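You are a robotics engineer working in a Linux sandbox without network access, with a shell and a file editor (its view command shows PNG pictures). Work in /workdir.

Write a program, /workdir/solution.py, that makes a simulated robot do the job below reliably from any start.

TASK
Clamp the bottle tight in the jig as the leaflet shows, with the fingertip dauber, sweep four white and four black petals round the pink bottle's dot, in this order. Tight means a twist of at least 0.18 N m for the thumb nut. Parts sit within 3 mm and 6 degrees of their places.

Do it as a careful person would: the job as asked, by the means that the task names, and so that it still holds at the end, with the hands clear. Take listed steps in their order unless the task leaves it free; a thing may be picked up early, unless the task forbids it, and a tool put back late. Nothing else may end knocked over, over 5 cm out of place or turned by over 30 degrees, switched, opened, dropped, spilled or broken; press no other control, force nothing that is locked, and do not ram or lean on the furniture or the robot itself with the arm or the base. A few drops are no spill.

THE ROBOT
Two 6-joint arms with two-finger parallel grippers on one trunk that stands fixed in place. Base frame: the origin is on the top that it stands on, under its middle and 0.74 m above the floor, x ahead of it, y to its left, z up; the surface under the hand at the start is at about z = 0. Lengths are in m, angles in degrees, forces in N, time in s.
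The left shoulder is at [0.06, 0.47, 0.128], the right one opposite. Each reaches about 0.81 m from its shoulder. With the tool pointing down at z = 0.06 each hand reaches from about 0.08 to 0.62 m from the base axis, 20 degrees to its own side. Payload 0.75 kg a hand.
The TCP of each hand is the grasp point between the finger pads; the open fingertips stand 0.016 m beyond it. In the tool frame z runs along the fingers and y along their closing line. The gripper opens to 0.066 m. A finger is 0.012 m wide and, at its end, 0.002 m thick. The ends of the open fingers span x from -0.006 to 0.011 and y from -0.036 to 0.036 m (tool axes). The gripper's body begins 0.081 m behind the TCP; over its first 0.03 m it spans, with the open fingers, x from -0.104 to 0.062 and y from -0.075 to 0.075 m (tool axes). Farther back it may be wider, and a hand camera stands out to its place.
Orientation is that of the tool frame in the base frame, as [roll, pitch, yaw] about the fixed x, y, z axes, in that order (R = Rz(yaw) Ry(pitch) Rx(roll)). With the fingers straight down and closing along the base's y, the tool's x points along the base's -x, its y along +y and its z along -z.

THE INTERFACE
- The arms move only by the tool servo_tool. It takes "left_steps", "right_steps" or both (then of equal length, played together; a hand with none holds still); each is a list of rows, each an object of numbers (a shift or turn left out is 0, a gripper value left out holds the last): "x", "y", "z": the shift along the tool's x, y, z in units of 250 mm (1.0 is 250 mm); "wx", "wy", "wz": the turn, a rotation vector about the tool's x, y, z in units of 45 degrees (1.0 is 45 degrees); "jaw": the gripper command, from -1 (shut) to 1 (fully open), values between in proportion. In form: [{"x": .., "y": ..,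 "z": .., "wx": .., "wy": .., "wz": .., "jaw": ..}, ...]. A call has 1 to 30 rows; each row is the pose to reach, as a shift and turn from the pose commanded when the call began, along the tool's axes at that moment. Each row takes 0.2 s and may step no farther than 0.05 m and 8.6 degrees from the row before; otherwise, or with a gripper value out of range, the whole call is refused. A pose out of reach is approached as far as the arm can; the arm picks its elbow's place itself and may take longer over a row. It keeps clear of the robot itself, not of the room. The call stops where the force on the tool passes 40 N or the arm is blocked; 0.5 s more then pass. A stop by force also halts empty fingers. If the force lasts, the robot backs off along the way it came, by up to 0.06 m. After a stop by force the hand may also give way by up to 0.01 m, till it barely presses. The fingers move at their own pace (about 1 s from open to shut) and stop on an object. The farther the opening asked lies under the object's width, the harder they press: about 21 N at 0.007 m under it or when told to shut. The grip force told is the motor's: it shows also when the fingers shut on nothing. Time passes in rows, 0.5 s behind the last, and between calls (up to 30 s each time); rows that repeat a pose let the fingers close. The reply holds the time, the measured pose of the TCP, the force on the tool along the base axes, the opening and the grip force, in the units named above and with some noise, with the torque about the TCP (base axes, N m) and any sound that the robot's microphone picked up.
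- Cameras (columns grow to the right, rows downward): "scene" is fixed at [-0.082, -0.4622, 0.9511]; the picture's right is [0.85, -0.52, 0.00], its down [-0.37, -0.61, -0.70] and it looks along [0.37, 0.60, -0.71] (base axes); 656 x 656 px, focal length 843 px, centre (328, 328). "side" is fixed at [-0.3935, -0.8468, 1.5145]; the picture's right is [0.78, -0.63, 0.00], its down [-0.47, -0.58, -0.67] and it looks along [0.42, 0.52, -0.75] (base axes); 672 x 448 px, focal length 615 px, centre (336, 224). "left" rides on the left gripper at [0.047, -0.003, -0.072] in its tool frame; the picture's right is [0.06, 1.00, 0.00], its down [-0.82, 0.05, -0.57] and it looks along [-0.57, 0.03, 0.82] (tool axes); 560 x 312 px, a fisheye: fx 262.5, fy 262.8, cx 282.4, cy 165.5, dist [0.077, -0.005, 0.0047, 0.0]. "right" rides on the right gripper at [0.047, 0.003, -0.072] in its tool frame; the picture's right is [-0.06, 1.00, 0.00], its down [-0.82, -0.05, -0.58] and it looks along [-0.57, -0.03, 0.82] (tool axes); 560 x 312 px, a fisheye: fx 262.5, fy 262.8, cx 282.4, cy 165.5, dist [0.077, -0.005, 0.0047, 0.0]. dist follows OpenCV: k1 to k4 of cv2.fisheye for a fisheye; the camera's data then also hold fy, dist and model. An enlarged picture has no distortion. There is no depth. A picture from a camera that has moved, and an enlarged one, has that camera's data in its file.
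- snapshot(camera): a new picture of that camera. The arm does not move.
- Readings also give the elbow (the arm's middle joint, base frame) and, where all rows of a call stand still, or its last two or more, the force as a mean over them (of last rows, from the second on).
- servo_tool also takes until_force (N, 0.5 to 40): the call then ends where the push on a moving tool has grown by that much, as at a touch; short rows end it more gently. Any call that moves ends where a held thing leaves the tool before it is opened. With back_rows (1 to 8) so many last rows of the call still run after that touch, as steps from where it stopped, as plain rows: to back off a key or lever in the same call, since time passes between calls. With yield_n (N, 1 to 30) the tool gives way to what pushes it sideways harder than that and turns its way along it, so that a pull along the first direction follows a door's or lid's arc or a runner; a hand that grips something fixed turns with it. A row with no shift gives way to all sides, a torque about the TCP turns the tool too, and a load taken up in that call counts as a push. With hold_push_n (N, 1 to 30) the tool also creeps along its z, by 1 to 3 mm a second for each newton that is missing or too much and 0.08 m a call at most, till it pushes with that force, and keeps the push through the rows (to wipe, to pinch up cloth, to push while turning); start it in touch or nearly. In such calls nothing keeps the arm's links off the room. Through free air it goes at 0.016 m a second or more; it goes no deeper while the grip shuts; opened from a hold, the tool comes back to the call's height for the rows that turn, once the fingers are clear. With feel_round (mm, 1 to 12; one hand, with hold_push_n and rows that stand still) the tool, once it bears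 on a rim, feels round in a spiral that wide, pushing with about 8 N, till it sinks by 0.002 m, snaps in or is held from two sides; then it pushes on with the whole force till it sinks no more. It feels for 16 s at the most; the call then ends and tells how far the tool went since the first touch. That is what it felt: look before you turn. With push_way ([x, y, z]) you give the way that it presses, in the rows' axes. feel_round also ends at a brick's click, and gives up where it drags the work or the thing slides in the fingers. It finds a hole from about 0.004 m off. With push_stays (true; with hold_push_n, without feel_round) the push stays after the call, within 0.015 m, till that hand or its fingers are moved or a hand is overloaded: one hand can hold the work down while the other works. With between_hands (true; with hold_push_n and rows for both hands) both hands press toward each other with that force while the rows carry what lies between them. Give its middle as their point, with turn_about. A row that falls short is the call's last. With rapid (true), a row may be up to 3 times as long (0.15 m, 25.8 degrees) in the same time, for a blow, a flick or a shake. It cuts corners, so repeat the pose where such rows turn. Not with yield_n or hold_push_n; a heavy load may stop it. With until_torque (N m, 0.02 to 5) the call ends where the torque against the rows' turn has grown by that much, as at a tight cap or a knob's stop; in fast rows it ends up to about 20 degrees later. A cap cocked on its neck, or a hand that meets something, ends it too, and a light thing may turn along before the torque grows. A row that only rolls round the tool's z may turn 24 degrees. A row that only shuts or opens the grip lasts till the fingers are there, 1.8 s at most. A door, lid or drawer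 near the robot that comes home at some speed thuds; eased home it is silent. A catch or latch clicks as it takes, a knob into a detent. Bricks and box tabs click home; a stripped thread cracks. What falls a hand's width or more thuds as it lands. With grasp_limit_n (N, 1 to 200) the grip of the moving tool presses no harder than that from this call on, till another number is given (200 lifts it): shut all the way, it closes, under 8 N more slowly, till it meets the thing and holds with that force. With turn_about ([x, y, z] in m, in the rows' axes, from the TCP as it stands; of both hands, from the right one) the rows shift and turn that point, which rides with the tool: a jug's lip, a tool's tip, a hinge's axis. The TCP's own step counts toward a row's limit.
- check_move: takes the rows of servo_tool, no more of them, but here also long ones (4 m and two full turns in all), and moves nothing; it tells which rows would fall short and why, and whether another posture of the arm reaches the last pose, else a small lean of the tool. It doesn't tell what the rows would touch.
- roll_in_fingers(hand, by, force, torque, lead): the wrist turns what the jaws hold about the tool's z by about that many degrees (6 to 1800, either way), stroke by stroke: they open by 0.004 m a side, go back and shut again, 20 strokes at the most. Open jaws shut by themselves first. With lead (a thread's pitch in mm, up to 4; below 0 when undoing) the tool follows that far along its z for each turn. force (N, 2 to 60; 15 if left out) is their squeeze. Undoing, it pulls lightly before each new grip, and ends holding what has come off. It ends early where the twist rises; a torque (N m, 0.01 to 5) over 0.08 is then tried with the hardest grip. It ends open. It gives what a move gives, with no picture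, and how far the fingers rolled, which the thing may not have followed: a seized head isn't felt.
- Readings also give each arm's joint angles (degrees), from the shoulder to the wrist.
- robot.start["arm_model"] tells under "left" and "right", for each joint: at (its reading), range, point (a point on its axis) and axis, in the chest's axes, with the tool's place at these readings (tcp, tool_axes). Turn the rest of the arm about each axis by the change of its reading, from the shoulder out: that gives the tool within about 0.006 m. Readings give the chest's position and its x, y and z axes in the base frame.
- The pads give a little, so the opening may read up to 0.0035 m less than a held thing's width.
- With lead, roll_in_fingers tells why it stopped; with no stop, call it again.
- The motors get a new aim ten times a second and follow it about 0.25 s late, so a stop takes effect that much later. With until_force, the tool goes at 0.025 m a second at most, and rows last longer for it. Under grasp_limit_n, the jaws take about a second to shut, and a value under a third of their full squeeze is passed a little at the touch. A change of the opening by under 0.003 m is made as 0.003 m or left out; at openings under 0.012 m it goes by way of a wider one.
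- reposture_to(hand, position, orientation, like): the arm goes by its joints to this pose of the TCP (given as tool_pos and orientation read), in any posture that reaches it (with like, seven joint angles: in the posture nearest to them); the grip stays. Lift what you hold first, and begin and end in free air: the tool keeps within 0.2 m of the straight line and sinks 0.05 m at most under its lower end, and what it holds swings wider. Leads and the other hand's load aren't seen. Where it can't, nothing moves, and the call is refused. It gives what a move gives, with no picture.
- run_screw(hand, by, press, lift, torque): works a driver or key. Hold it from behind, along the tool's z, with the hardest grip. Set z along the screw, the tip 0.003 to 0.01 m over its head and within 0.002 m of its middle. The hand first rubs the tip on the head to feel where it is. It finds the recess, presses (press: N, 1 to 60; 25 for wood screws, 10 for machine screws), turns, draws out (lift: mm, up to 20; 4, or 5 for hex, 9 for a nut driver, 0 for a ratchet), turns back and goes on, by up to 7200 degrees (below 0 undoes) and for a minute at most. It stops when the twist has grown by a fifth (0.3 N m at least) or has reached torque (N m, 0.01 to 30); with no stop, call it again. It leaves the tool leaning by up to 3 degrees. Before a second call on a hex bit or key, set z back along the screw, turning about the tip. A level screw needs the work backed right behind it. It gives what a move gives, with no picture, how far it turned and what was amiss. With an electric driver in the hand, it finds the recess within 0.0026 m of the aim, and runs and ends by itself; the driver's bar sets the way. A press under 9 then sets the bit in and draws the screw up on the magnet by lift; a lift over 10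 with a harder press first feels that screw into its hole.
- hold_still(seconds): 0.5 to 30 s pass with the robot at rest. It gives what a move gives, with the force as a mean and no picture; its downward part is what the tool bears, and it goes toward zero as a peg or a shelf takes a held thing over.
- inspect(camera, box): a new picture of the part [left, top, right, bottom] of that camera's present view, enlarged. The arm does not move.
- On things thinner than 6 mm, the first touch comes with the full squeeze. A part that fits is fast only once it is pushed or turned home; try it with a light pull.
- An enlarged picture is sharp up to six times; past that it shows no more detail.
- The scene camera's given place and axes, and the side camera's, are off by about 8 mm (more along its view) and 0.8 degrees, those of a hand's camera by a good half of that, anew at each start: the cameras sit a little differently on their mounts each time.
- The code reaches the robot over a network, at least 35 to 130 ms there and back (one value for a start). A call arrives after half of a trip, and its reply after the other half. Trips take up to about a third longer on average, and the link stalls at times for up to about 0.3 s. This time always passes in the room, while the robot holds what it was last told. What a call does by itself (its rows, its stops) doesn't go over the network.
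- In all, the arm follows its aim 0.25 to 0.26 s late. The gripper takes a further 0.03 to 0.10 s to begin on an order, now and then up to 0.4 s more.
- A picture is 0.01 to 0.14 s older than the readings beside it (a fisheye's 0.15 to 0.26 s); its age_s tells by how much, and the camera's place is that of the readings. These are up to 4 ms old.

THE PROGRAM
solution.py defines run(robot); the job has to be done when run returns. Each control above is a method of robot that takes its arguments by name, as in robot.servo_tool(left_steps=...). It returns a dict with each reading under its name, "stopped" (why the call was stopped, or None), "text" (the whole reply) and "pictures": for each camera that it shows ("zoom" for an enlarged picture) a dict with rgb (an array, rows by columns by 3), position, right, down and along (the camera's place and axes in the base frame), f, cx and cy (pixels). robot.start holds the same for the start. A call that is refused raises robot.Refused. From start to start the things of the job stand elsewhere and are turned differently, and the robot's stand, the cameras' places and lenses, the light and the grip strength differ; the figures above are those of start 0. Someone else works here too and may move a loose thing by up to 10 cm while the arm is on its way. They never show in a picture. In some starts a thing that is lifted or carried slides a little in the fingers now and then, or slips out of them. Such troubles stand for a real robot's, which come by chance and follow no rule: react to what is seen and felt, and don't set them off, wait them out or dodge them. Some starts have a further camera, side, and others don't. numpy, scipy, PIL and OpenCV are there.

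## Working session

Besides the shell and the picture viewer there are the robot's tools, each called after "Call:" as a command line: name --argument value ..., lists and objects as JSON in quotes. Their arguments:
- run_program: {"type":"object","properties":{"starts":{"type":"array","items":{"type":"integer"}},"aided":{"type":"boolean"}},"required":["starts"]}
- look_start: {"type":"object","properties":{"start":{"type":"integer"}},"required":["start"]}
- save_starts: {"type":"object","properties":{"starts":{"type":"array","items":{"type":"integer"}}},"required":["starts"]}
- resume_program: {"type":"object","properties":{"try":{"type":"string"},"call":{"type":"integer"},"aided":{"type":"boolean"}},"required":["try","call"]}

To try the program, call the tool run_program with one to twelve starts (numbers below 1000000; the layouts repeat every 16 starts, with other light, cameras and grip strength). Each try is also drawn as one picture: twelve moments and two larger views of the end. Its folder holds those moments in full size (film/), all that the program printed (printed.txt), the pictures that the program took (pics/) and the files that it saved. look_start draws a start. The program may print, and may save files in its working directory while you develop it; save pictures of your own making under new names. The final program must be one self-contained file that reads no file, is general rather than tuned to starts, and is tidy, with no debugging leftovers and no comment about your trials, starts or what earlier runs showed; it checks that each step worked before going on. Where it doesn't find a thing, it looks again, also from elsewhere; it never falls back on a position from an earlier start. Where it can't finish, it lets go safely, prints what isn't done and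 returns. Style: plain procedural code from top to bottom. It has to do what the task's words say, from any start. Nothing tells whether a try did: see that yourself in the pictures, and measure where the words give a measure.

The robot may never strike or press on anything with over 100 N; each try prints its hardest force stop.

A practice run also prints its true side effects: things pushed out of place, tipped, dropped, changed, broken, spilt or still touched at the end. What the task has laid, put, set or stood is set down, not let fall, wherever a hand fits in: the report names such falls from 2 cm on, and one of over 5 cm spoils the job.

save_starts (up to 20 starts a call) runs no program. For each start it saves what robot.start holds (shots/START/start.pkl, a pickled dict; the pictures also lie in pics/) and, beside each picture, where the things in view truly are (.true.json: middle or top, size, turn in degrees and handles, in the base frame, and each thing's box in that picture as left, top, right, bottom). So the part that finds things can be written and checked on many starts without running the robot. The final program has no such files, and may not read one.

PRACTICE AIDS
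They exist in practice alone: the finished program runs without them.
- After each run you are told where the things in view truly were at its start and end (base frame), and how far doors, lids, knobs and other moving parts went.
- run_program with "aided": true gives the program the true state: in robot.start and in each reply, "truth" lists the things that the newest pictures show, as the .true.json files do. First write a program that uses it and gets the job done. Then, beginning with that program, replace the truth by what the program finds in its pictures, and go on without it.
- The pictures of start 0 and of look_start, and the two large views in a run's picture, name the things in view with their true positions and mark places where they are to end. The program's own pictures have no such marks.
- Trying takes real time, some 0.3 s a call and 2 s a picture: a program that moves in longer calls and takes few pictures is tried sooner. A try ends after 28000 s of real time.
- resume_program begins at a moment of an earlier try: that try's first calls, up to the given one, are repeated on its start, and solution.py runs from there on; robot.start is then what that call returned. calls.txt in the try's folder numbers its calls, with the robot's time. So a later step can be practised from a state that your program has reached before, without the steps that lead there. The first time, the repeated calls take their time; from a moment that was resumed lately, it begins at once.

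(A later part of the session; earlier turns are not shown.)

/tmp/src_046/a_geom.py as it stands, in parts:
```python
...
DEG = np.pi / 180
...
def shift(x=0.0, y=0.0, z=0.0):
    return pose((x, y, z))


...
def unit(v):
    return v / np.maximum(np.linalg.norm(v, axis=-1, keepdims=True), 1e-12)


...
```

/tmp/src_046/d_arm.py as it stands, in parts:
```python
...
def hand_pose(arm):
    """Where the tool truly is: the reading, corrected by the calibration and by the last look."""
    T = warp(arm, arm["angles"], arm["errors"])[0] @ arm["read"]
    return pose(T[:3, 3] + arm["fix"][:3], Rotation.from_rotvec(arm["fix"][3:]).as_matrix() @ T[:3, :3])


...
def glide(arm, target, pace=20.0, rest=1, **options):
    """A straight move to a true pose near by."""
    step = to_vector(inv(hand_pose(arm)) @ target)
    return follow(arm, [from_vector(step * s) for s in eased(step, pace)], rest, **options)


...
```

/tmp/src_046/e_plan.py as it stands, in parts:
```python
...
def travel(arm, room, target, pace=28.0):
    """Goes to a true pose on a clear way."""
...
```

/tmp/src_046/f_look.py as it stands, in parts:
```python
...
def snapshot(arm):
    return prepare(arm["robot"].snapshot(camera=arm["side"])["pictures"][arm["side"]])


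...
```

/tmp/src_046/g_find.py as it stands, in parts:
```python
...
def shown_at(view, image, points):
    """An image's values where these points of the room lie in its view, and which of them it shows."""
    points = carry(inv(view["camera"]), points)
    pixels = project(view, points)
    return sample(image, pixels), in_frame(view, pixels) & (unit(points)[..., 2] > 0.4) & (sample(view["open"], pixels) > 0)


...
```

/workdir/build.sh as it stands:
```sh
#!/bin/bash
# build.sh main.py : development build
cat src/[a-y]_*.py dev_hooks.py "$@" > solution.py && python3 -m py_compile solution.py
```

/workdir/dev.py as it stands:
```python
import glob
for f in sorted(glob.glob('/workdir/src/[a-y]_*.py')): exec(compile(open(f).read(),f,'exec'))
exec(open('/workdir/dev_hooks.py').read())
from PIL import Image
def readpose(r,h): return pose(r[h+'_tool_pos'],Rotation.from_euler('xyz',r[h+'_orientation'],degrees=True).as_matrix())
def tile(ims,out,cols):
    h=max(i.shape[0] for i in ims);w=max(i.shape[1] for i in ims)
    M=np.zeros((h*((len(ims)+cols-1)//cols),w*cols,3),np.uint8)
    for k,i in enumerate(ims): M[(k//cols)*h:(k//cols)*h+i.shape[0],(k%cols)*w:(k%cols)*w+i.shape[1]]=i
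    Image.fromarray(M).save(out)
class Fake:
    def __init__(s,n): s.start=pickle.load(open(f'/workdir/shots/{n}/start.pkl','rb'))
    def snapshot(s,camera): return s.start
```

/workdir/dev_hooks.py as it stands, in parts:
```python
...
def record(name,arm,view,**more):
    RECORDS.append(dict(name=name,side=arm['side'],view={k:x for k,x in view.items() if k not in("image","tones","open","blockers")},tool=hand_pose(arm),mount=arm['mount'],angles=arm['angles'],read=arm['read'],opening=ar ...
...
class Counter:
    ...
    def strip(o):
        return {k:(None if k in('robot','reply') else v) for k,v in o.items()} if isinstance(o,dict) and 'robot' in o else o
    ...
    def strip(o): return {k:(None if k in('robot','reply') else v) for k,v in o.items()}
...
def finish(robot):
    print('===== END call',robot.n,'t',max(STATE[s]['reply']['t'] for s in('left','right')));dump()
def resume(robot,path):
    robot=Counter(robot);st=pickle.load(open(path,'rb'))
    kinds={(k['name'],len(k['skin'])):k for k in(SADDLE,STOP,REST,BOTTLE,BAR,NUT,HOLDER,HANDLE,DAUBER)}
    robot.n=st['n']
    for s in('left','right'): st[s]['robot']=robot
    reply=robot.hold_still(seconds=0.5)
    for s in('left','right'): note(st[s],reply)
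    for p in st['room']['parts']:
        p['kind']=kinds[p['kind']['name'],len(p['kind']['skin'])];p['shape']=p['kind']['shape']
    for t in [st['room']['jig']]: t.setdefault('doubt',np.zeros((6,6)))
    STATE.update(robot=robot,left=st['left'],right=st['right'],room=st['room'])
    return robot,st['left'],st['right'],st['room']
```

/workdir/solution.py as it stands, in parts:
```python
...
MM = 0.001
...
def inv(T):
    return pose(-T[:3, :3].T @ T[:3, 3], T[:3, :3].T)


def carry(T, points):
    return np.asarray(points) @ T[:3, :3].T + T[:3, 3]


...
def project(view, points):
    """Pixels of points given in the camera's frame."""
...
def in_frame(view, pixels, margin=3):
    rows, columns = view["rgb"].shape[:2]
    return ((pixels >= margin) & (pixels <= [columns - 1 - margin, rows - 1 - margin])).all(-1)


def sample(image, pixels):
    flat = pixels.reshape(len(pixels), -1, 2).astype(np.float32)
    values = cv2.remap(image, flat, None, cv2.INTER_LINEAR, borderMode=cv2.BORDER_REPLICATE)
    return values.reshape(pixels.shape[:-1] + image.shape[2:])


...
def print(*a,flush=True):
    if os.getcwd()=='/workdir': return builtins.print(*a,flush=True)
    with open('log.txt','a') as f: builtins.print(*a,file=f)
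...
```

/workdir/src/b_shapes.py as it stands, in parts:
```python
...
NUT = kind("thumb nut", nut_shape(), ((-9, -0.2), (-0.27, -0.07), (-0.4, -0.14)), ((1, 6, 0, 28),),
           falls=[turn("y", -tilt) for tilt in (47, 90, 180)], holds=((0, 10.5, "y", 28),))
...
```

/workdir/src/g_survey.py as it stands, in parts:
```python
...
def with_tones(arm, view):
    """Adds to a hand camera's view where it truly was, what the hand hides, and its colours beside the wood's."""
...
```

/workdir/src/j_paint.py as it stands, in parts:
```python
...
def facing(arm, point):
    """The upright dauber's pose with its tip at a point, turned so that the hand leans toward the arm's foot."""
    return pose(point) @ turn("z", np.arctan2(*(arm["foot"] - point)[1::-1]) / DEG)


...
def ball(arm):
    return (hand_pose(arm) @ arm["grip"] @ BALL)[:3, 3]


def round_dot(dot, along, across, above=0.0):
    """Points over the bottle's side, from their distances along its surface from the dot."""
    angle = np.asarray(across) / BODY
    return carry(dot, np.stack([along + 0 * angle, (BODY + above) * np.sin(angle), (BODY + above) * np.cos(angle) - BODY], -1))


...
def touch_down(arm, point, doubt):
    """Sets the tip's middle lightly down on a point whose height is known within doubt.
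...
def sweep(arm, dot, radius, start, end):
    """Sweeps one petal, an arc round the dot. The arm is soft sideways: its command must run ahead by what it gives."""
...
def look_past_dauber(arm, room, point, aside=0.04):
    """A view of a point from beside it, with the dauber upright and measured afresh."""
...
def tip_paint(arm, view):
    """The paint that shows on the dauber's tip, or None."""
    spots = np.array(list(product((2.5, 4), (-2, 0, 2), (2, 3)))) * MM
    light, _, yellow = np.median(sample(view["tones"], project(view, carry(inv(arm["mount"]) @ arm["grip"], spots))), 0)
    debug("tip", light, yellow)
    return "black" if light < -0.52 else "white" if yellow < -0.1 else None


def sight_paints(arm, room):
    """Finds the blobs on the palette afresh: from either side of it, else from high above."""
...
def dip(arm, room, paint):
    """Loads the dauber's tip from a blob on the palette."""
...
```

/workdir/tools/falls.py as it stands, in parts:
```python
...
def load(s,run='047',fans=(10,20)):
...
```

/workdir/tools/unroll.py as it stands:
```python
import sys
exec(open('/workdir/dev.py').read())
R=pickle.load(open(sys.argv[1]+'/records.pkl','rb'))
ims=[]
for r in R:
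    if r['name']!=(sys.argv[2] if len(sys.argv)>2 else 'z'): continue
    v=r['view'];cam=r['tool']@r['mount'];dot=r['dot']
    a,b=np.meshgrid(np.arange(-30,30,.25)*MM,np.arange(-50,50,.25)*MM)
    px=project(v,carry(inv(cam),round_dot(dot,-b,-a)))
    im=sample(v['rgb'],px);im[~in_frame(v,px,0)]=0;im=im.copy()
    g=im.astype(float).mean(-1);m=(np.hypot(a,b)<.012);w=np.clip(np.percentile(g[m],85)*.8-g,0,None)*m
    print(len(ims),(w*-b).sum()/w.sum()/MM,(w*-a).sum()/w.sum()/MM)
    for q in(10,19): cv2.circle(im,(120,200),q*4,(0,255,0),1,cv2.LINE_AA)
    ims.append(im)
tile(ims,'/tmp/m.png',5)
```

View /tmp/m.png

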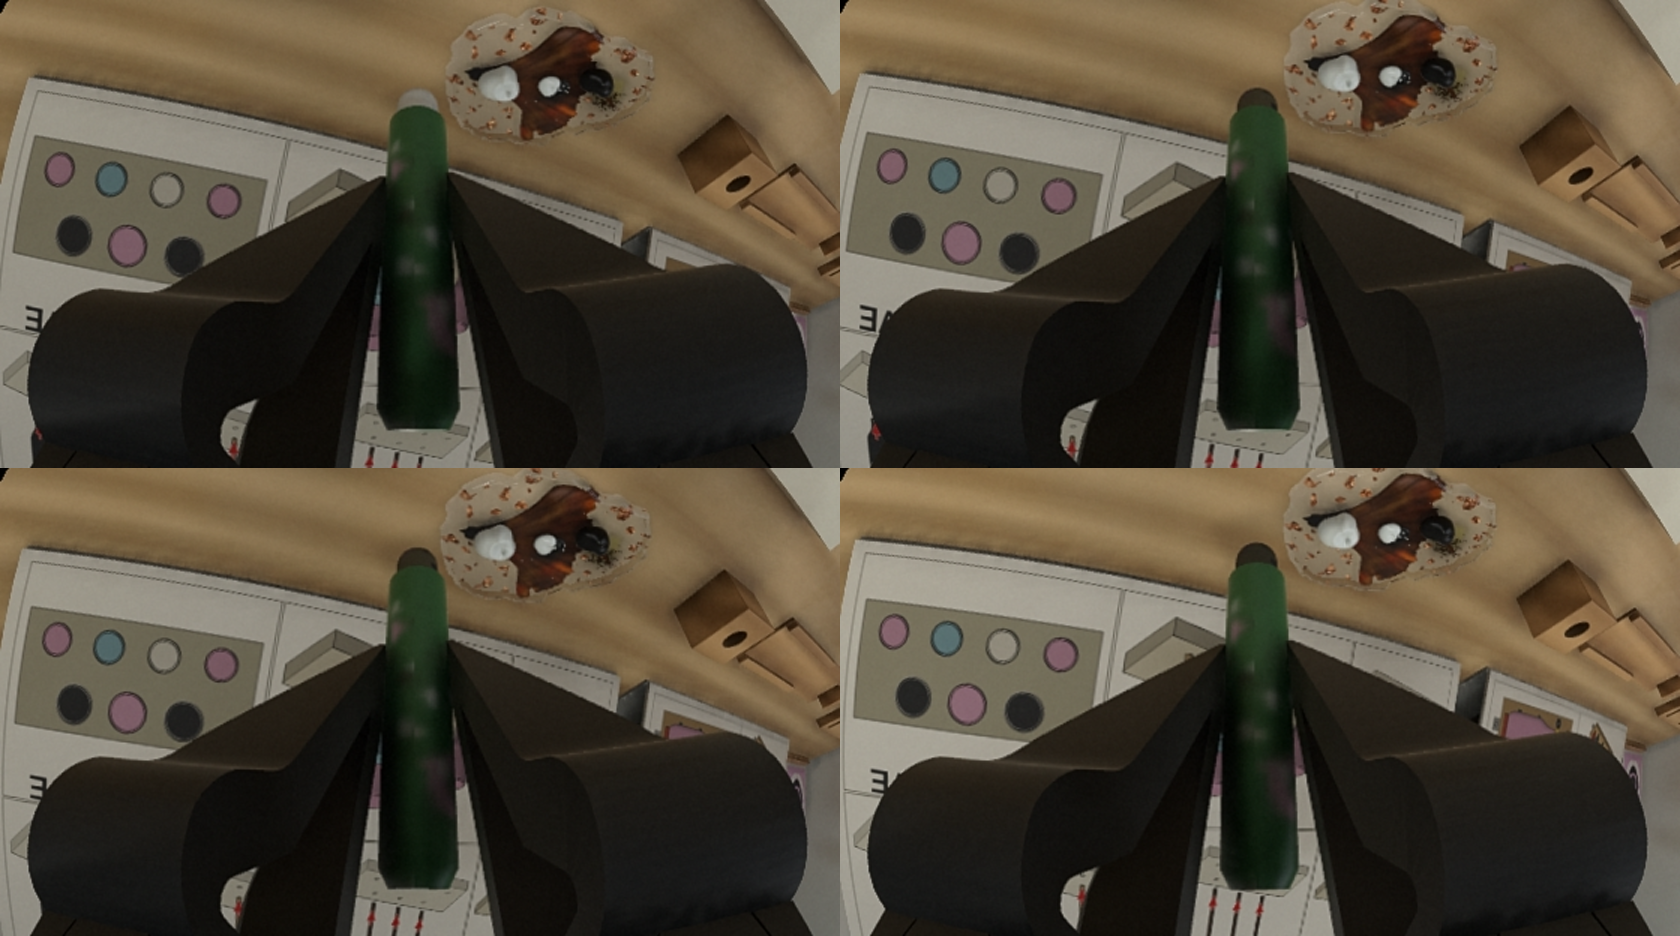

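```bash
cd /workdir; python3 -c "
import json
for t in json.load(open('shots/0/pics/000_side.true.json'))['things']:
    if 'pal' in t['name'] or 'paint' in t['name'] or 'daub' in t['name']: print(t)
"; python3 - <<'E'
import sys;sys.path.insert(0,'/workdir')
from solution import *
rows=[]
for s in (16,17,20,25,27):
    A=pickle.load(open('runs/046_start%d/records.pkl'%s,'rb'))
    R=[r for r in A if r['name']=='pal'][:1]; F=[r for r in A if r['name']=='survey' and r['side']=='right'][5:10]
    st=pickle.load(open(sorted(__import__('glob').glob('runs/046_start%d/state_*.pkl'%s))[-9],'rb'))
    P=st['room']['paints'];mid=(P['white']+P['black'])/2
    ims=[]
    for r in R+F:
        v=r['view'];cam=r['tool']@r['mount']
        x,y=np.meshgrid(np.arange(-30,30,.25)*MM,np.arange(-45,45,.25)*MM)
        pts=np.stack([mid[0]+x,mid[1]-y,0*x+0.012],-1)
        px=project(v,carry(inv(cam),pts));im=sample(v['rgb'],px);im[~in_frame(v,px,0)]=0;im=(255*(im/255.)**0.6).astype(np.uint8)
        for p in P.values(): cv2.drawMarker(im,(int((p[0]-mid[0])/MM*4+120),int(-(p[1]-mid[1])/MM*4+180)),(0,255,0),0,10)
        ims.append(im)
    rows.append(np.hstack(ims))
cv2.imwrite('/tmp/m.png',np.vstack(rows)[...,::-1])
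E
```

```text
{'name': 'fingertip dauber', 'centre': [0.432, -0.125, 0.05], 'size': [0.016, 0.016, 0.092], 'yaw': -90.0, 'tilt': 2, 'foot_top_z': [0.004, 0.096], 'box': [393, 268, 400, 286]}
{'name': 'resin palette', 'centre': [0.445, -0.273, 0.008], 'size': [0.117, 0.086, 0.016], 'yaw': 82.0, 'tilt': 0, 'foot_top_z': [0.0, 0.016], 'box': [417, 303, 452, 335]}
```

View /tmp/m.png

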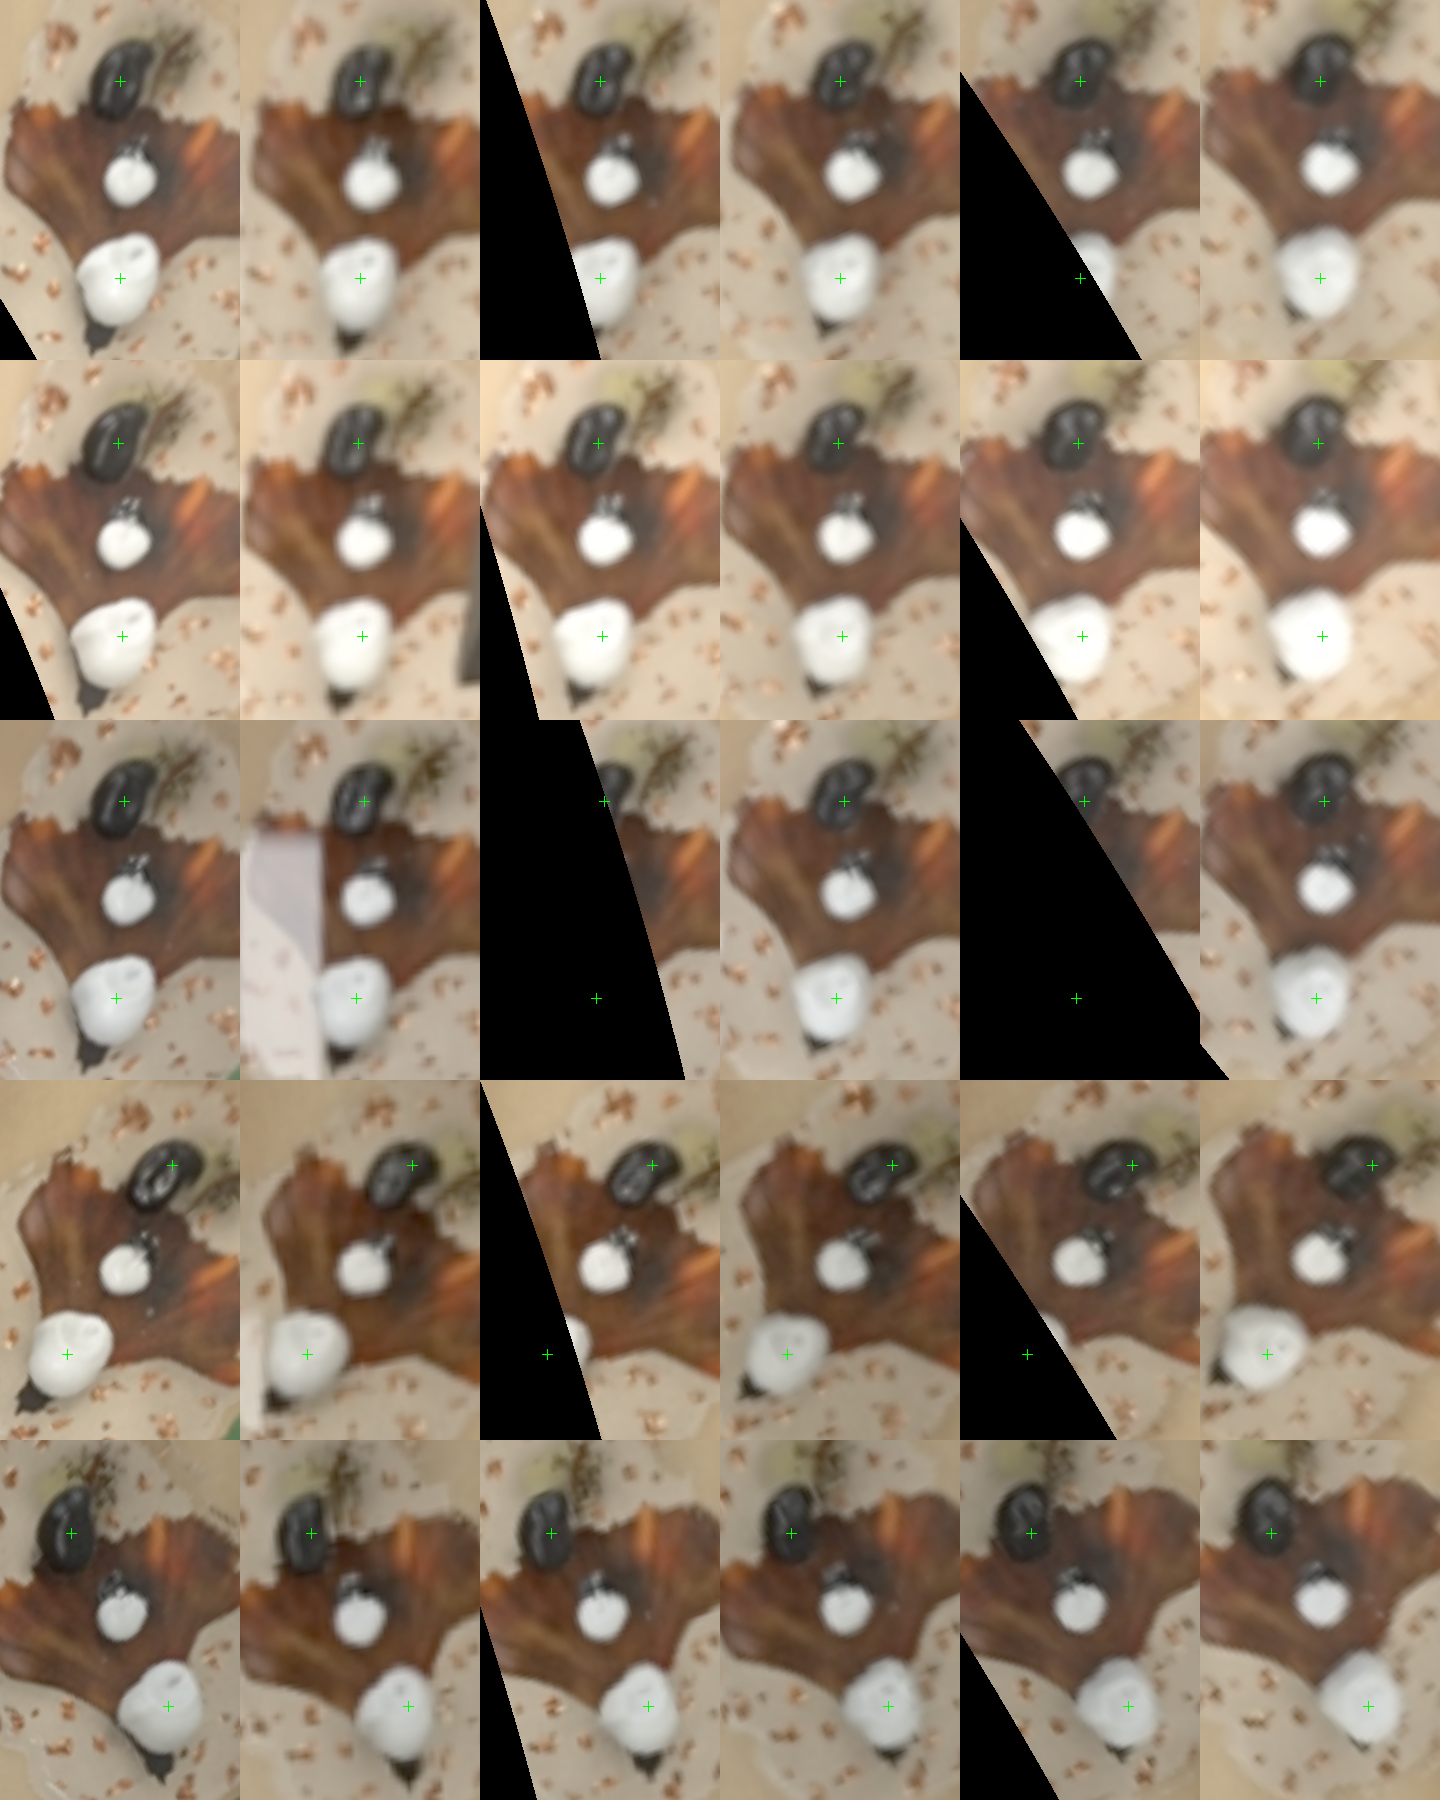

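```bash
cd /workdir; cat > /tmp/x3.py <<'E'

def dip_at(arm, room, paint, off):
    sight_paints(arm, room)
    centre = room["paints"][paint] + [0, 0, 8 * MM]
    v = unit(room["paints"]["black"] - room["paints"]["white"]); u = np.array([v[1], -v[0], 0])
    point = centre + (off[0] * u + off[1] * v) * MM
    travel(arm, room, facing(arm, point) @ shift(0.008, 0, 0.03) @ inv(arm["grip"]))
    try: touch_down(arm, point, 5 * MM)
    except Failed as f: print(f)
    e = (ball(arm) - centre) / MM
    glide(arm, shift(z=0.04) @ hand_pose(arm), 15)
    got = tip_paint(arm, with_tones(arm, snapshot(arm)))
    print("DIPTEST", paint, off, "end u %.1f v %.1f z %.1f" % (e @ u, e @ v, e[2]), got)
    return got

def run(robot):
    robot,left,right,room=resume(robot,'/workdir/runs/046_start27/state_26.pkl')
    arm=right
    try:
        for off in ((2,0),(4,0),(0,0),(-3,0),(-5,0),(-7,0),(-9,0),(-2,7),(-2,-7)):
            if dip_at(arm,room,'black',off)=='black': dip_at(arm,room,'white',(-2,0))
        dip_at(arm,room,'black',(-2.5,0))
        dot=room['dot']
        for a,b in ((130,230),(140,40),(220,320)):
            before = look_past_dauber(arm, room, dot[:3, 3]);record("w", arm, before, dot=dot, grip=arm["grip"])
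            glide(arm, facing(arm, dot[:3, 3]) @ shift(0.02, 0, 0.03) @ inv(arm["grip"]))
            sweep(arm, dot, 13.3 * MM, a, b)
        before = look_past_dauber(arm, room, dot[:3, 3]);record("w", arm, before, dot=dot, grip=arm["grip"])
    except Failed as f: print('Stopped',f)
    finally: finish(robot)
E
python3 - <<'E'
s=open('/workdir/dev_hooks.py').read()
s=s.replace("p['kind']=kinds[p['kind']['name'],len(p['kind']['skin'])];p['shape']=p['kind']['shape']","p['kind']=kinds.get((p['kind']['name'],len(p['kind']['skin'])),NUT);p['shape']=p['kind']['shape']")
open('/workdir/dev_hooks.py','w').write(s)
E
./build.sh tools/common.py /tmp/x3.py
```

```text
(no output)
```

Call:
resume_program --try "046_start27" --call 1237

```text
start 27: the program ran to its end; ended at 2148 s after 436 calls; force stops 0; side effects: none; picture: runs/048_start27/film.png
truly, at the start (base frame, m): bottle saddle middle [0.509, 0.554, 0.023], turned -126.0 degrees; end stop middle [0.43, 0.485, 0.043], turned -90.0 degrees; bottle saddle middle [0.276, 0.453, 0.023], turned 148.0 degrees; end stop middle [0.43, 0.385, 0.043], turned -90.0 degrees; neck rest middle [0.33, 0.314, 0.037], turned 25.0 degrees; clamp bar middle [0.08, 0.225, 0.007], turned -15.0 degrees; pink bottle middle [0.43, 0.1, 0.04], turned 0.0 degrees; thumb nut middle [0.418, 0.275, 0.009], turned 76.0 degrees; thumb nut middle [0.212, 0.525, 0.009], turned 169.0 degrees; fingertip dauber middle [0.432, -0.125, 0.05], turned -90.0 degrees; drying rack middle [0.28, -0.285, 0.014], turned -90.0 degrees; resin palette middle [0.447, -0.266, 0.008], turned 112.0 degrees; drying rack leaflet middle [0.624, -0.335, 0.133], turned -90.0 degrees; jig leaflet middle [0.625, 0.119, 0.133], turned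 -92.0 degrees
truly, at the end (base frame, m): bottle saddle middle [0.275, 0.095, 0.029], turned 90.0 degrees; end stop middle [0.275, -0.045, 0.045], turned -90.0 degrees; bottle saddle middle [0.275, 0.005, 0.029], turned 90.0 degrees; end stop middle [0.275, 0.265, 0.045], turned -90.0 degrees; neck rest middle [0.274, 0.201, 0.055], turned 90.0 degrees; clamp bar middle [0.275, 0.201, 0.099], turned 90.0 degrees; pink bottle middle [0.275, 0.111, 0.073], turned 0.0 degrees; thumb nut middle [0.311, 0.2, 0.115], turned 100.0 degrees; thumb nut middle [0.239, 0.2, 0.115], turned 101.0 degrees; fingertip dauber middle [0.297, 0.003, 0.207], turned -66.0 degrees; drying rack middle [0.28, -0.285, 0.014], turned -90.0 degrees; jig leaflet middle [0.625, 0.119, 0.133], turned -92.0 degrees; resin palette middle [0.46, -0.256, 0.008], turned 110.0 degrees
```

```bash
cd /workdir; grep -E "DIPTEST|Stopped|meets" runs/048_start27/log.txt; python3 tools/unroll.py runs/048_start27 w
```

```text
DIPTEST black (2, 0) end u 4.8 v 1.2 z -0.3 black
DIPTEST white (-2, 0) end u -2.1 v -0.6 z 0.4 white
DIPTEST black (4, 0) end u 7.3 v -1.3 z -1.8 black
DIPTEST white (-2, 0) end u 0.7 v -1.2 z 0.8 white
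DIPTEST black (0, 0) end u 2.2 v -0.8 z -1.8 black
DIPTEST white (-2, 0) end u 0.4 v -0.5 z 0.7 white
DIPTEST black (-3, 0) end u 0.3 v 0.1 z -4.5 black
DIPTEST white (-2, 0) end u -0.4 v -0.6 z 1.2 white
DIPTEST black (-5, 0) end u -2.2 v 3.1 z -6.6 black
DIPTEST white (-2, 0) end u -0.3 v -0.3 z 1.2 white
DIPTEST black (-7, 0) end u -5.6 v -1.2 z -6.5 black
DIPTEST white (-2, 0) end u 0.7 v -1.2 z 1.1 white
DIPTEST black (-9, 0) end u -6.2 v 0.5 z -6.2 white
DIPTEST black (-2, 7) end u 1.1 v 6.8 z -1.8 black
DIPTEST white (-2, 0) end u -0.5 v -1.1 z 0.9 white
DIPTEST black (-2, -7) end u 1.0 v -7.1 z -6.4 black
DIPTEST white (-2, 0) end u 0.7 v 0.5 z 2.7 white
DIPTEST black (-2.5, 0) end u 0.4 v -1.5 z -4.4 black
0 -0.39716681407866333 0.29980043382109456
1 -2.1669575130430254 1.0814521447020113
2 -1.2011881257696635 0.0904118367510842
3 -0.6948856047979212 0.5878580081141305
```

View /tmp/m.png

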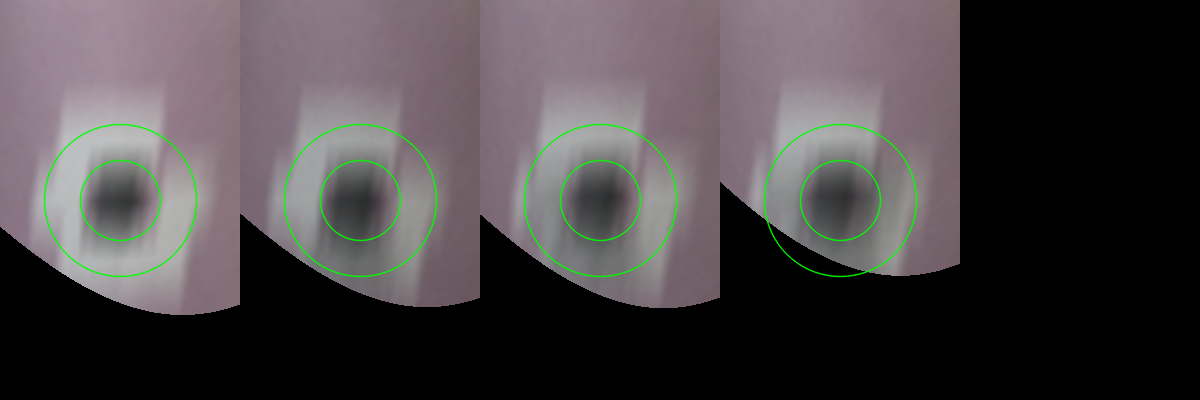

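```bash
cd /workdir; cat > /tmp/x3.py <<'E'

def run(robot):
    global PRESS
    robot,left,right,room=resume(robot,'/workdir/runs/046_start27/state_26.pkl')
    arm=right;dot=room['dot']
    try:
        for paint,press in (('black',1.0),('black',3.0),('white',4.0),('black',1.5),('black',4.0),('white',3.0),('black',2.0),('white',3.0),('black',3.0)):
            PRESS=2*MM
            dip(arm,room,paint)
            PRESS=press*MM
            for a,b in ((140,40),(220,320),(-50,50)):
                before = look_past_dauber(arm, room, dot[:3, 3])
                glide(arm, facing(arm, dot[:3, 3]) @ shift(0.02, 0, 0.03) @ inv(arm["grip"]))
                try: sweep(arm, dot, 13.3 * MM, a, b)
                except Failed as f:
                    print('RES fail',f);glide(arm, shift(z=0.03) @ hand_pose(arm), 15)
                after = look_past_dauber(arm, room, dot[:3, 3])
                def change(distance, angles):
                    line = round_dot(dot, distance * MM * np.cos(angles * DEG), distance * MM * np.sin(angles * DEG))[None]
                    return (shown_at(after, after["tones"], line)[0] - shown_at(before, before["tones"], line)[0])[0]
                print('RES',paint,press,a,b,change(13.3,np.linspace(a,b,9))[:,0]-np.median(change(32, np.arange(0, 360, 15)), 0)[0])
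            record("w", arm, after, dot=dot, grip=arm["grip"])
    except Failed as f: print('Stopped',f)
    finally: finish(robot)
E
./build.sh tools/common.py /tmp/x3.py
```

```text
(no output)
```

Call:
resume_program --try "046_start27" --call 1237

```text
start 27: the program ran to its end; ended at 2770 s after 982 calls; force stops 0; side effects: none; picture: runs/049_start27/film.png
truly, at the start (base frame, m): bottle saddle middle [0.509, 0.554, 0.023], turned -126.0 degrees; end stop middle [0.43, 0.485, 0.043], turned -90.0 degrees; bottle saddle middle [0.276, 0.453, 0.023], turned 148.0 degrees; end stop middle [0.43, 0.385, 0.043], turned -90.0 degrees; neck rest middle [0.33, 0.314, 0.037], turned 25.0 degrees; clamp bar middle [0.08, 0.225, 0.007], turned -15.0 degrees; pink bottle middle [0.43, 0.1, 0.04], turned 0.0 degrees; thumb nut middle [0.418, 0.275, 0.009], turned 76.0 degrees; thumb nut middle [0.212, 0.525, 0.009], turned 169.0 degrees; fingertip dauber middle [0.432, -0.125, 0.05], turned -90.0 degrees; drying rack middle [0.28, -0.285, 0.014], turned -90.0 degrees; resin palette middle [0.447, -0.266, 0.008], turned 112.0 degrees; drying rack leaflet middle [0.624, -0.335, 0.133], turned -90.0 degrees; jig leaflet middle [0.625, 0.119, 0.133], turned -92.0 degrees
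truly, at the end (base frame, m): bottle saddle middle [0.275, 0.095, 0.029], turned 90.0 degrees; end stop middle [0.275, -0.045, 0.045], turned -90.0 degrees; bottle saddle middle [0.275, 0.005, 0.029], turned 90.0 degrees; end stop middle [0.275, 0.265, 0.045], turned -90.0 degrees; neck rest middle [0.274, 0.201, 0.055], turned 90.0 degrees; clamp bar middle [0.275, 0.201, 0.099], turned 90.0 degrees; pink bottle middle [0.275, 0.114, 0.073], turned 0.0 degrees; thumb nut middle [0.311, 0.2, 0.115], turned 100.0 degrees; thumb nut middle [0.239, 0.2, 0.115], turned 101.0 degrees; fingertip dauber middle [0.298, 0.001, 0.208], turned -68.0 degrees; drying rack middle [0.28, -0.285, 0.014], turned -90.0 degrees; jig leaflet middle [0.625, 0.119, 0.133], turned -92.0 degrees; resin palette middle [0.45, -0.262, 0.008], turned 112.0 degrees
```

```bash
cd /workdir; python3 - <<'E'
import re,numpy as np
L=open('runs/049_start27/log.txt').read().split('\n')
rs=[];ld=None;sw=[]
for l in L:
    if l.startswith('leads'): ld=l;rs=[];sw=[]
    m=re.match(r'\s+r ([\d.]+) a (-?\d+) h (-?[\d.]+).*lead \[(.*)\]',l)
    if m: rs.append([float(m[1]),float(m[2]),float(m[3])]+list(map(float,m[4].split())))
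    if l.startswith('load match'): sw.append(l.split('[')[1].strip(']').split()[4])
    if l.startswith('RES'):
        a=np.array(rs);print(l[4:], '| n',len(a),'r %.1f..%.1f'%(a[:,0].min(),a[:,0].max()),'ly %.1f lz %.1f'%(a[:,4].mean(),a[:,5].mean()),'sw',sw[:1],ld[5:])
E
python3 tools/unroll.py runs/049_start27 w >/dev/null
```

```text
black 1.0 140 40 [-0.06 -0.19 -0.09 -0.13 -0.17 -0.13 -0.08 -0.03 -0.  ] | n 11 r 12.4..14.8 ly 1.0 lz -0.9 sw ['0.15']  [-9.93 -9.37 -8.98 -9.32 -9.24]
black 1.0 220 320 [-0.37 -0.36 -0.35 -0.42 -0.49 -0.46 -0.36 -0.2  -0.1 ] | n 11 r 12.6..14.3 ly -2.3 lz -1.1 sw ['0.3']  [ -9.97 -10.62 -10.6  -10.92 -11.42]
black 1.0 -50 50 [ 0.02  0.03 -0.1  -0.24 -0.27 -0.25 -0.21 -0.15 -0.04] | n 10 r 12.8..14.5 ly -1.5 lz -1.0 sw ['0.03']  [ -9.2  -11.18 -10.09 -10.92 -11.05]
black 3.0 140 40 [-0.09 -0.16 -0.19 -0.25 -0.32 -0.25 -0.17 -0.12 -0.08] | n 12 r 10.2..13.4 ly -2.1 lz -2.8 sw ['1.86']  [-10.19  -9.88  -9.68  -9.79 -10.43]
black 3.0 220 320 [-0.3  -0.28 -0.28 -0.26 -0.26 -0.25 -0.19 -0.13 -0.1 ] | n 15 r 13.1..15.2 ly -13.4 lz -2.7 sw ['1.85']  [-10.33 -12.06  -9.9  -11.42 -11.04]
black 3.0 -50 50 [ 0.01  0.   -0.03 -0.09 -0.13 -0.12 -0.04 -0.01 -0.02] | n 11 r 12.8..14.9 ly -5.7 lz -3.3 sw ['-0.07']  [4.45 5.27 5.   4.26 4.27]
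white 4.0 140 40 [0.09 0.16 0.15 0.17 0.22 0.19 0.14 0.09 0.04] | n 13 r 11.2..14.6 ly 0.2 lz -3.3 sw ['9.28']  [ -9.95 -11.14 -11.59 -11.33 -11.77]
white 4.0 220 320 [0.29 0.21 0.22 0.27 0.33 0.35 0.3  0.23 0.15] | n 9 r 11.3..13.4 ly -3.2 lz -4.0 sw ['-0.07']  [-10.51  -9.01  -9.83  -9.89 -10.33]
white 4.0 -50 50 [ 0.01 -0.04  0.08  0.1   0.07  0.05 -0.05 -0.05 -0.06] | n 10 r 12.7..14.4 ly -7.4 lz -4.3 sw ['-0.38']  [4.51 3.72 3.9  4.52 4.24]
black 1.5 140 40 [-0.25 -0.23 -0.18 -0.12 -0.11 -0.1  -0.07 -0.06 -0.01] | n 10 r 11.4..13.9 ly -2.0 lz -1.8 sw ['0.07']  [ -8.28  -8.36  -9.66  -9.72 -10.53]
black 1.5 220 320 [-0.2  -0.26 -0.25 -0.25 -0.31 -0.35 -0.28 -0.2  -0.11] | n 10 r 12.5..13.7 ly -2.5 lz -1.5 sw ['-0.13']  [-8.65 -8.69 -9.24 -9.84 -9.19]
black 1.5 -50 50 [-0.05 -0.02 -0.01 -0.02 -0.04 -0.07 -0.04 -0.02 -0.03] | n 10 r 12.8..14.4 ly -3.6 lz -1.6 sw ['0.2']  [5.04 4.82 3.59 4.87 5.42]
black 4.0 140 40 [-0.22 -0.2  -0.22 -0.23 -0.21 -0.19 -0.14 -0.11 -0.1 ] | n 11 r 11.3..14.1 ly -2.4 lz -3.7 sw ['2.71']  [-8.97 -8.51 -8.13 -9.48 -9.12]
black 4.0 220 320 [-0.24 -0.16 -0.11 -0.08 -0.09 -0.14 -0.1  -0.11 -0.12] | n 10 r 11.5..14.3 ly -9.6 lz -3.7 sw ['0.03']  [-1.5  -2.17 -2.21 -1.43 -1.53]
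black 4.0 -50 50 [-0.02  0.02 -0.01  0.01  0.01  0.01  0.01  0.02  0.  ] | n 12 r 12.8..15.0 ly -9.7 lz -4.1 sw ['-0.11']  [6.09 5.5  5.83 5.71 5.64]
white 3.0 140 40 [-0.51 -0.44 -0.24 -0.04  0.03  0.05  0.04 -0.   -0.15] | n 11 r 12.1..14.4 ly 0.9 lz -2.5 sw ['0.89']  [-9.42 -8.85 -9.47 -9.33 -7.84]
white 3.0 220 320 [0.45 0.42 0.38 0.38 0.42 0.45 0.4  0.3  0.14] | n 11 r 12.9..14.1 ly -8.7 lz -2.8 sw ['0.14']  [6.41 5.61 5.98 5.87 4.27]
white 3.0 -50 50 [ 0.04  0.01  0.04  0.03  0.    0.    0.   -0.01  0.02] | n 11 r 13.0..15.1 ly -7.7 lz -3.0 sw ['-0.35']  [6.44 6.35 5.82 5.99 4.92]
black 2.0 140 40 [ 0.   -0.03 -0.07 -0.15 -0.16 -0.16 -0.16 -0.14 -0.02] | n 12 r 11.8..14.5 ly -1.9 lz -1.8 sw ['0.38']  [-10.06  -9.04 -11.03 -10.53 -10.58]
black 2.0 220 320 [-0.03  0.09  0.11  0.11  0.11  0.02 -0.12 -0.16 -0.12] | n 9 r 11.9..13.6 ly -1.1 lz -2.4 sw ['-0.09']  [3.37 4.54 4.08 3.52 3.22]
black 2.0 -50 50 [-0.07 -0.08 -0.01 -0.01 -0.02 -0.02 -0.03 -0.04 -0.02] | n 11 r 12.6..15.2 ly -6.2 lz -2.0 sw ['-0.06']  [5.83 5.73 4.98 5.6  4.54]
white 3.0 140 40 [0.26 0.34 0.36 0.32 0.32 0.33 0.33 0.26 0.22] | n 11 r 12.0..14.0 ly -1.7 lz -2.7 sw ['1.71']  [ -9.19 -10.56 -10.17 -10.05 -10.52]
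white 3.0 220 320 [0.48 0.32 0.2  0.21 0.34 0.48 0.44 0.32 0.2 ] | n 10 r 12.5..14.4 ly -7.6 lz -2.8 sw ['-0.21']  [4.89 4.82 4.73 4.6  3.37]
white 3.0 -50 50 [0.07 0.06 0.13 0.26 0.25 0.23 0.22 0.16 0.1 ] | n 11 r 12.8..14.9 ly -7.1 lz -3.1 sw ['-0.18']  [6.73 7.15 6.76 6.32 6.51]
black 3.0 140 40 [ 0.26  0.14  0.07  0.02 -0.04 -0.06 -0.03  0.04  0.09] | n 10 r 12.5..14.0 ly -1.4 lz -2.7 sw ['1.75']  [ -8.96  -9.71  -9.62  -9.64 -10.01]
black 3.0 220 320 [-0.05 -0.08 -0.09 -0.09 -0.08 -0.04  0.01 -0.01  0.  ] | n 11 r 12.3..13.5 ly -6.9 lz -2.9 sw ['0.2']  [6.32 5.4  5.76 5.72 5.46]
black 3.0 -50 50 [ 0.01  0.   -0.07  0.02  0.05  0.05  0.04  0.03  0.  ] | n 10 r 12.4..14.0 ly -5.1 lz -3.2 sw ['-0.04']  [6.23 7.33 6.19 5.56 5.04]/workdir/tools/unroll.py:12: RuntimeWarning: invalid value encountered in scalar divide
  print(len(ims),(w*-b).sum()/w.sum()/MM,(w*-a).sum()/w.sum()/MM)
```

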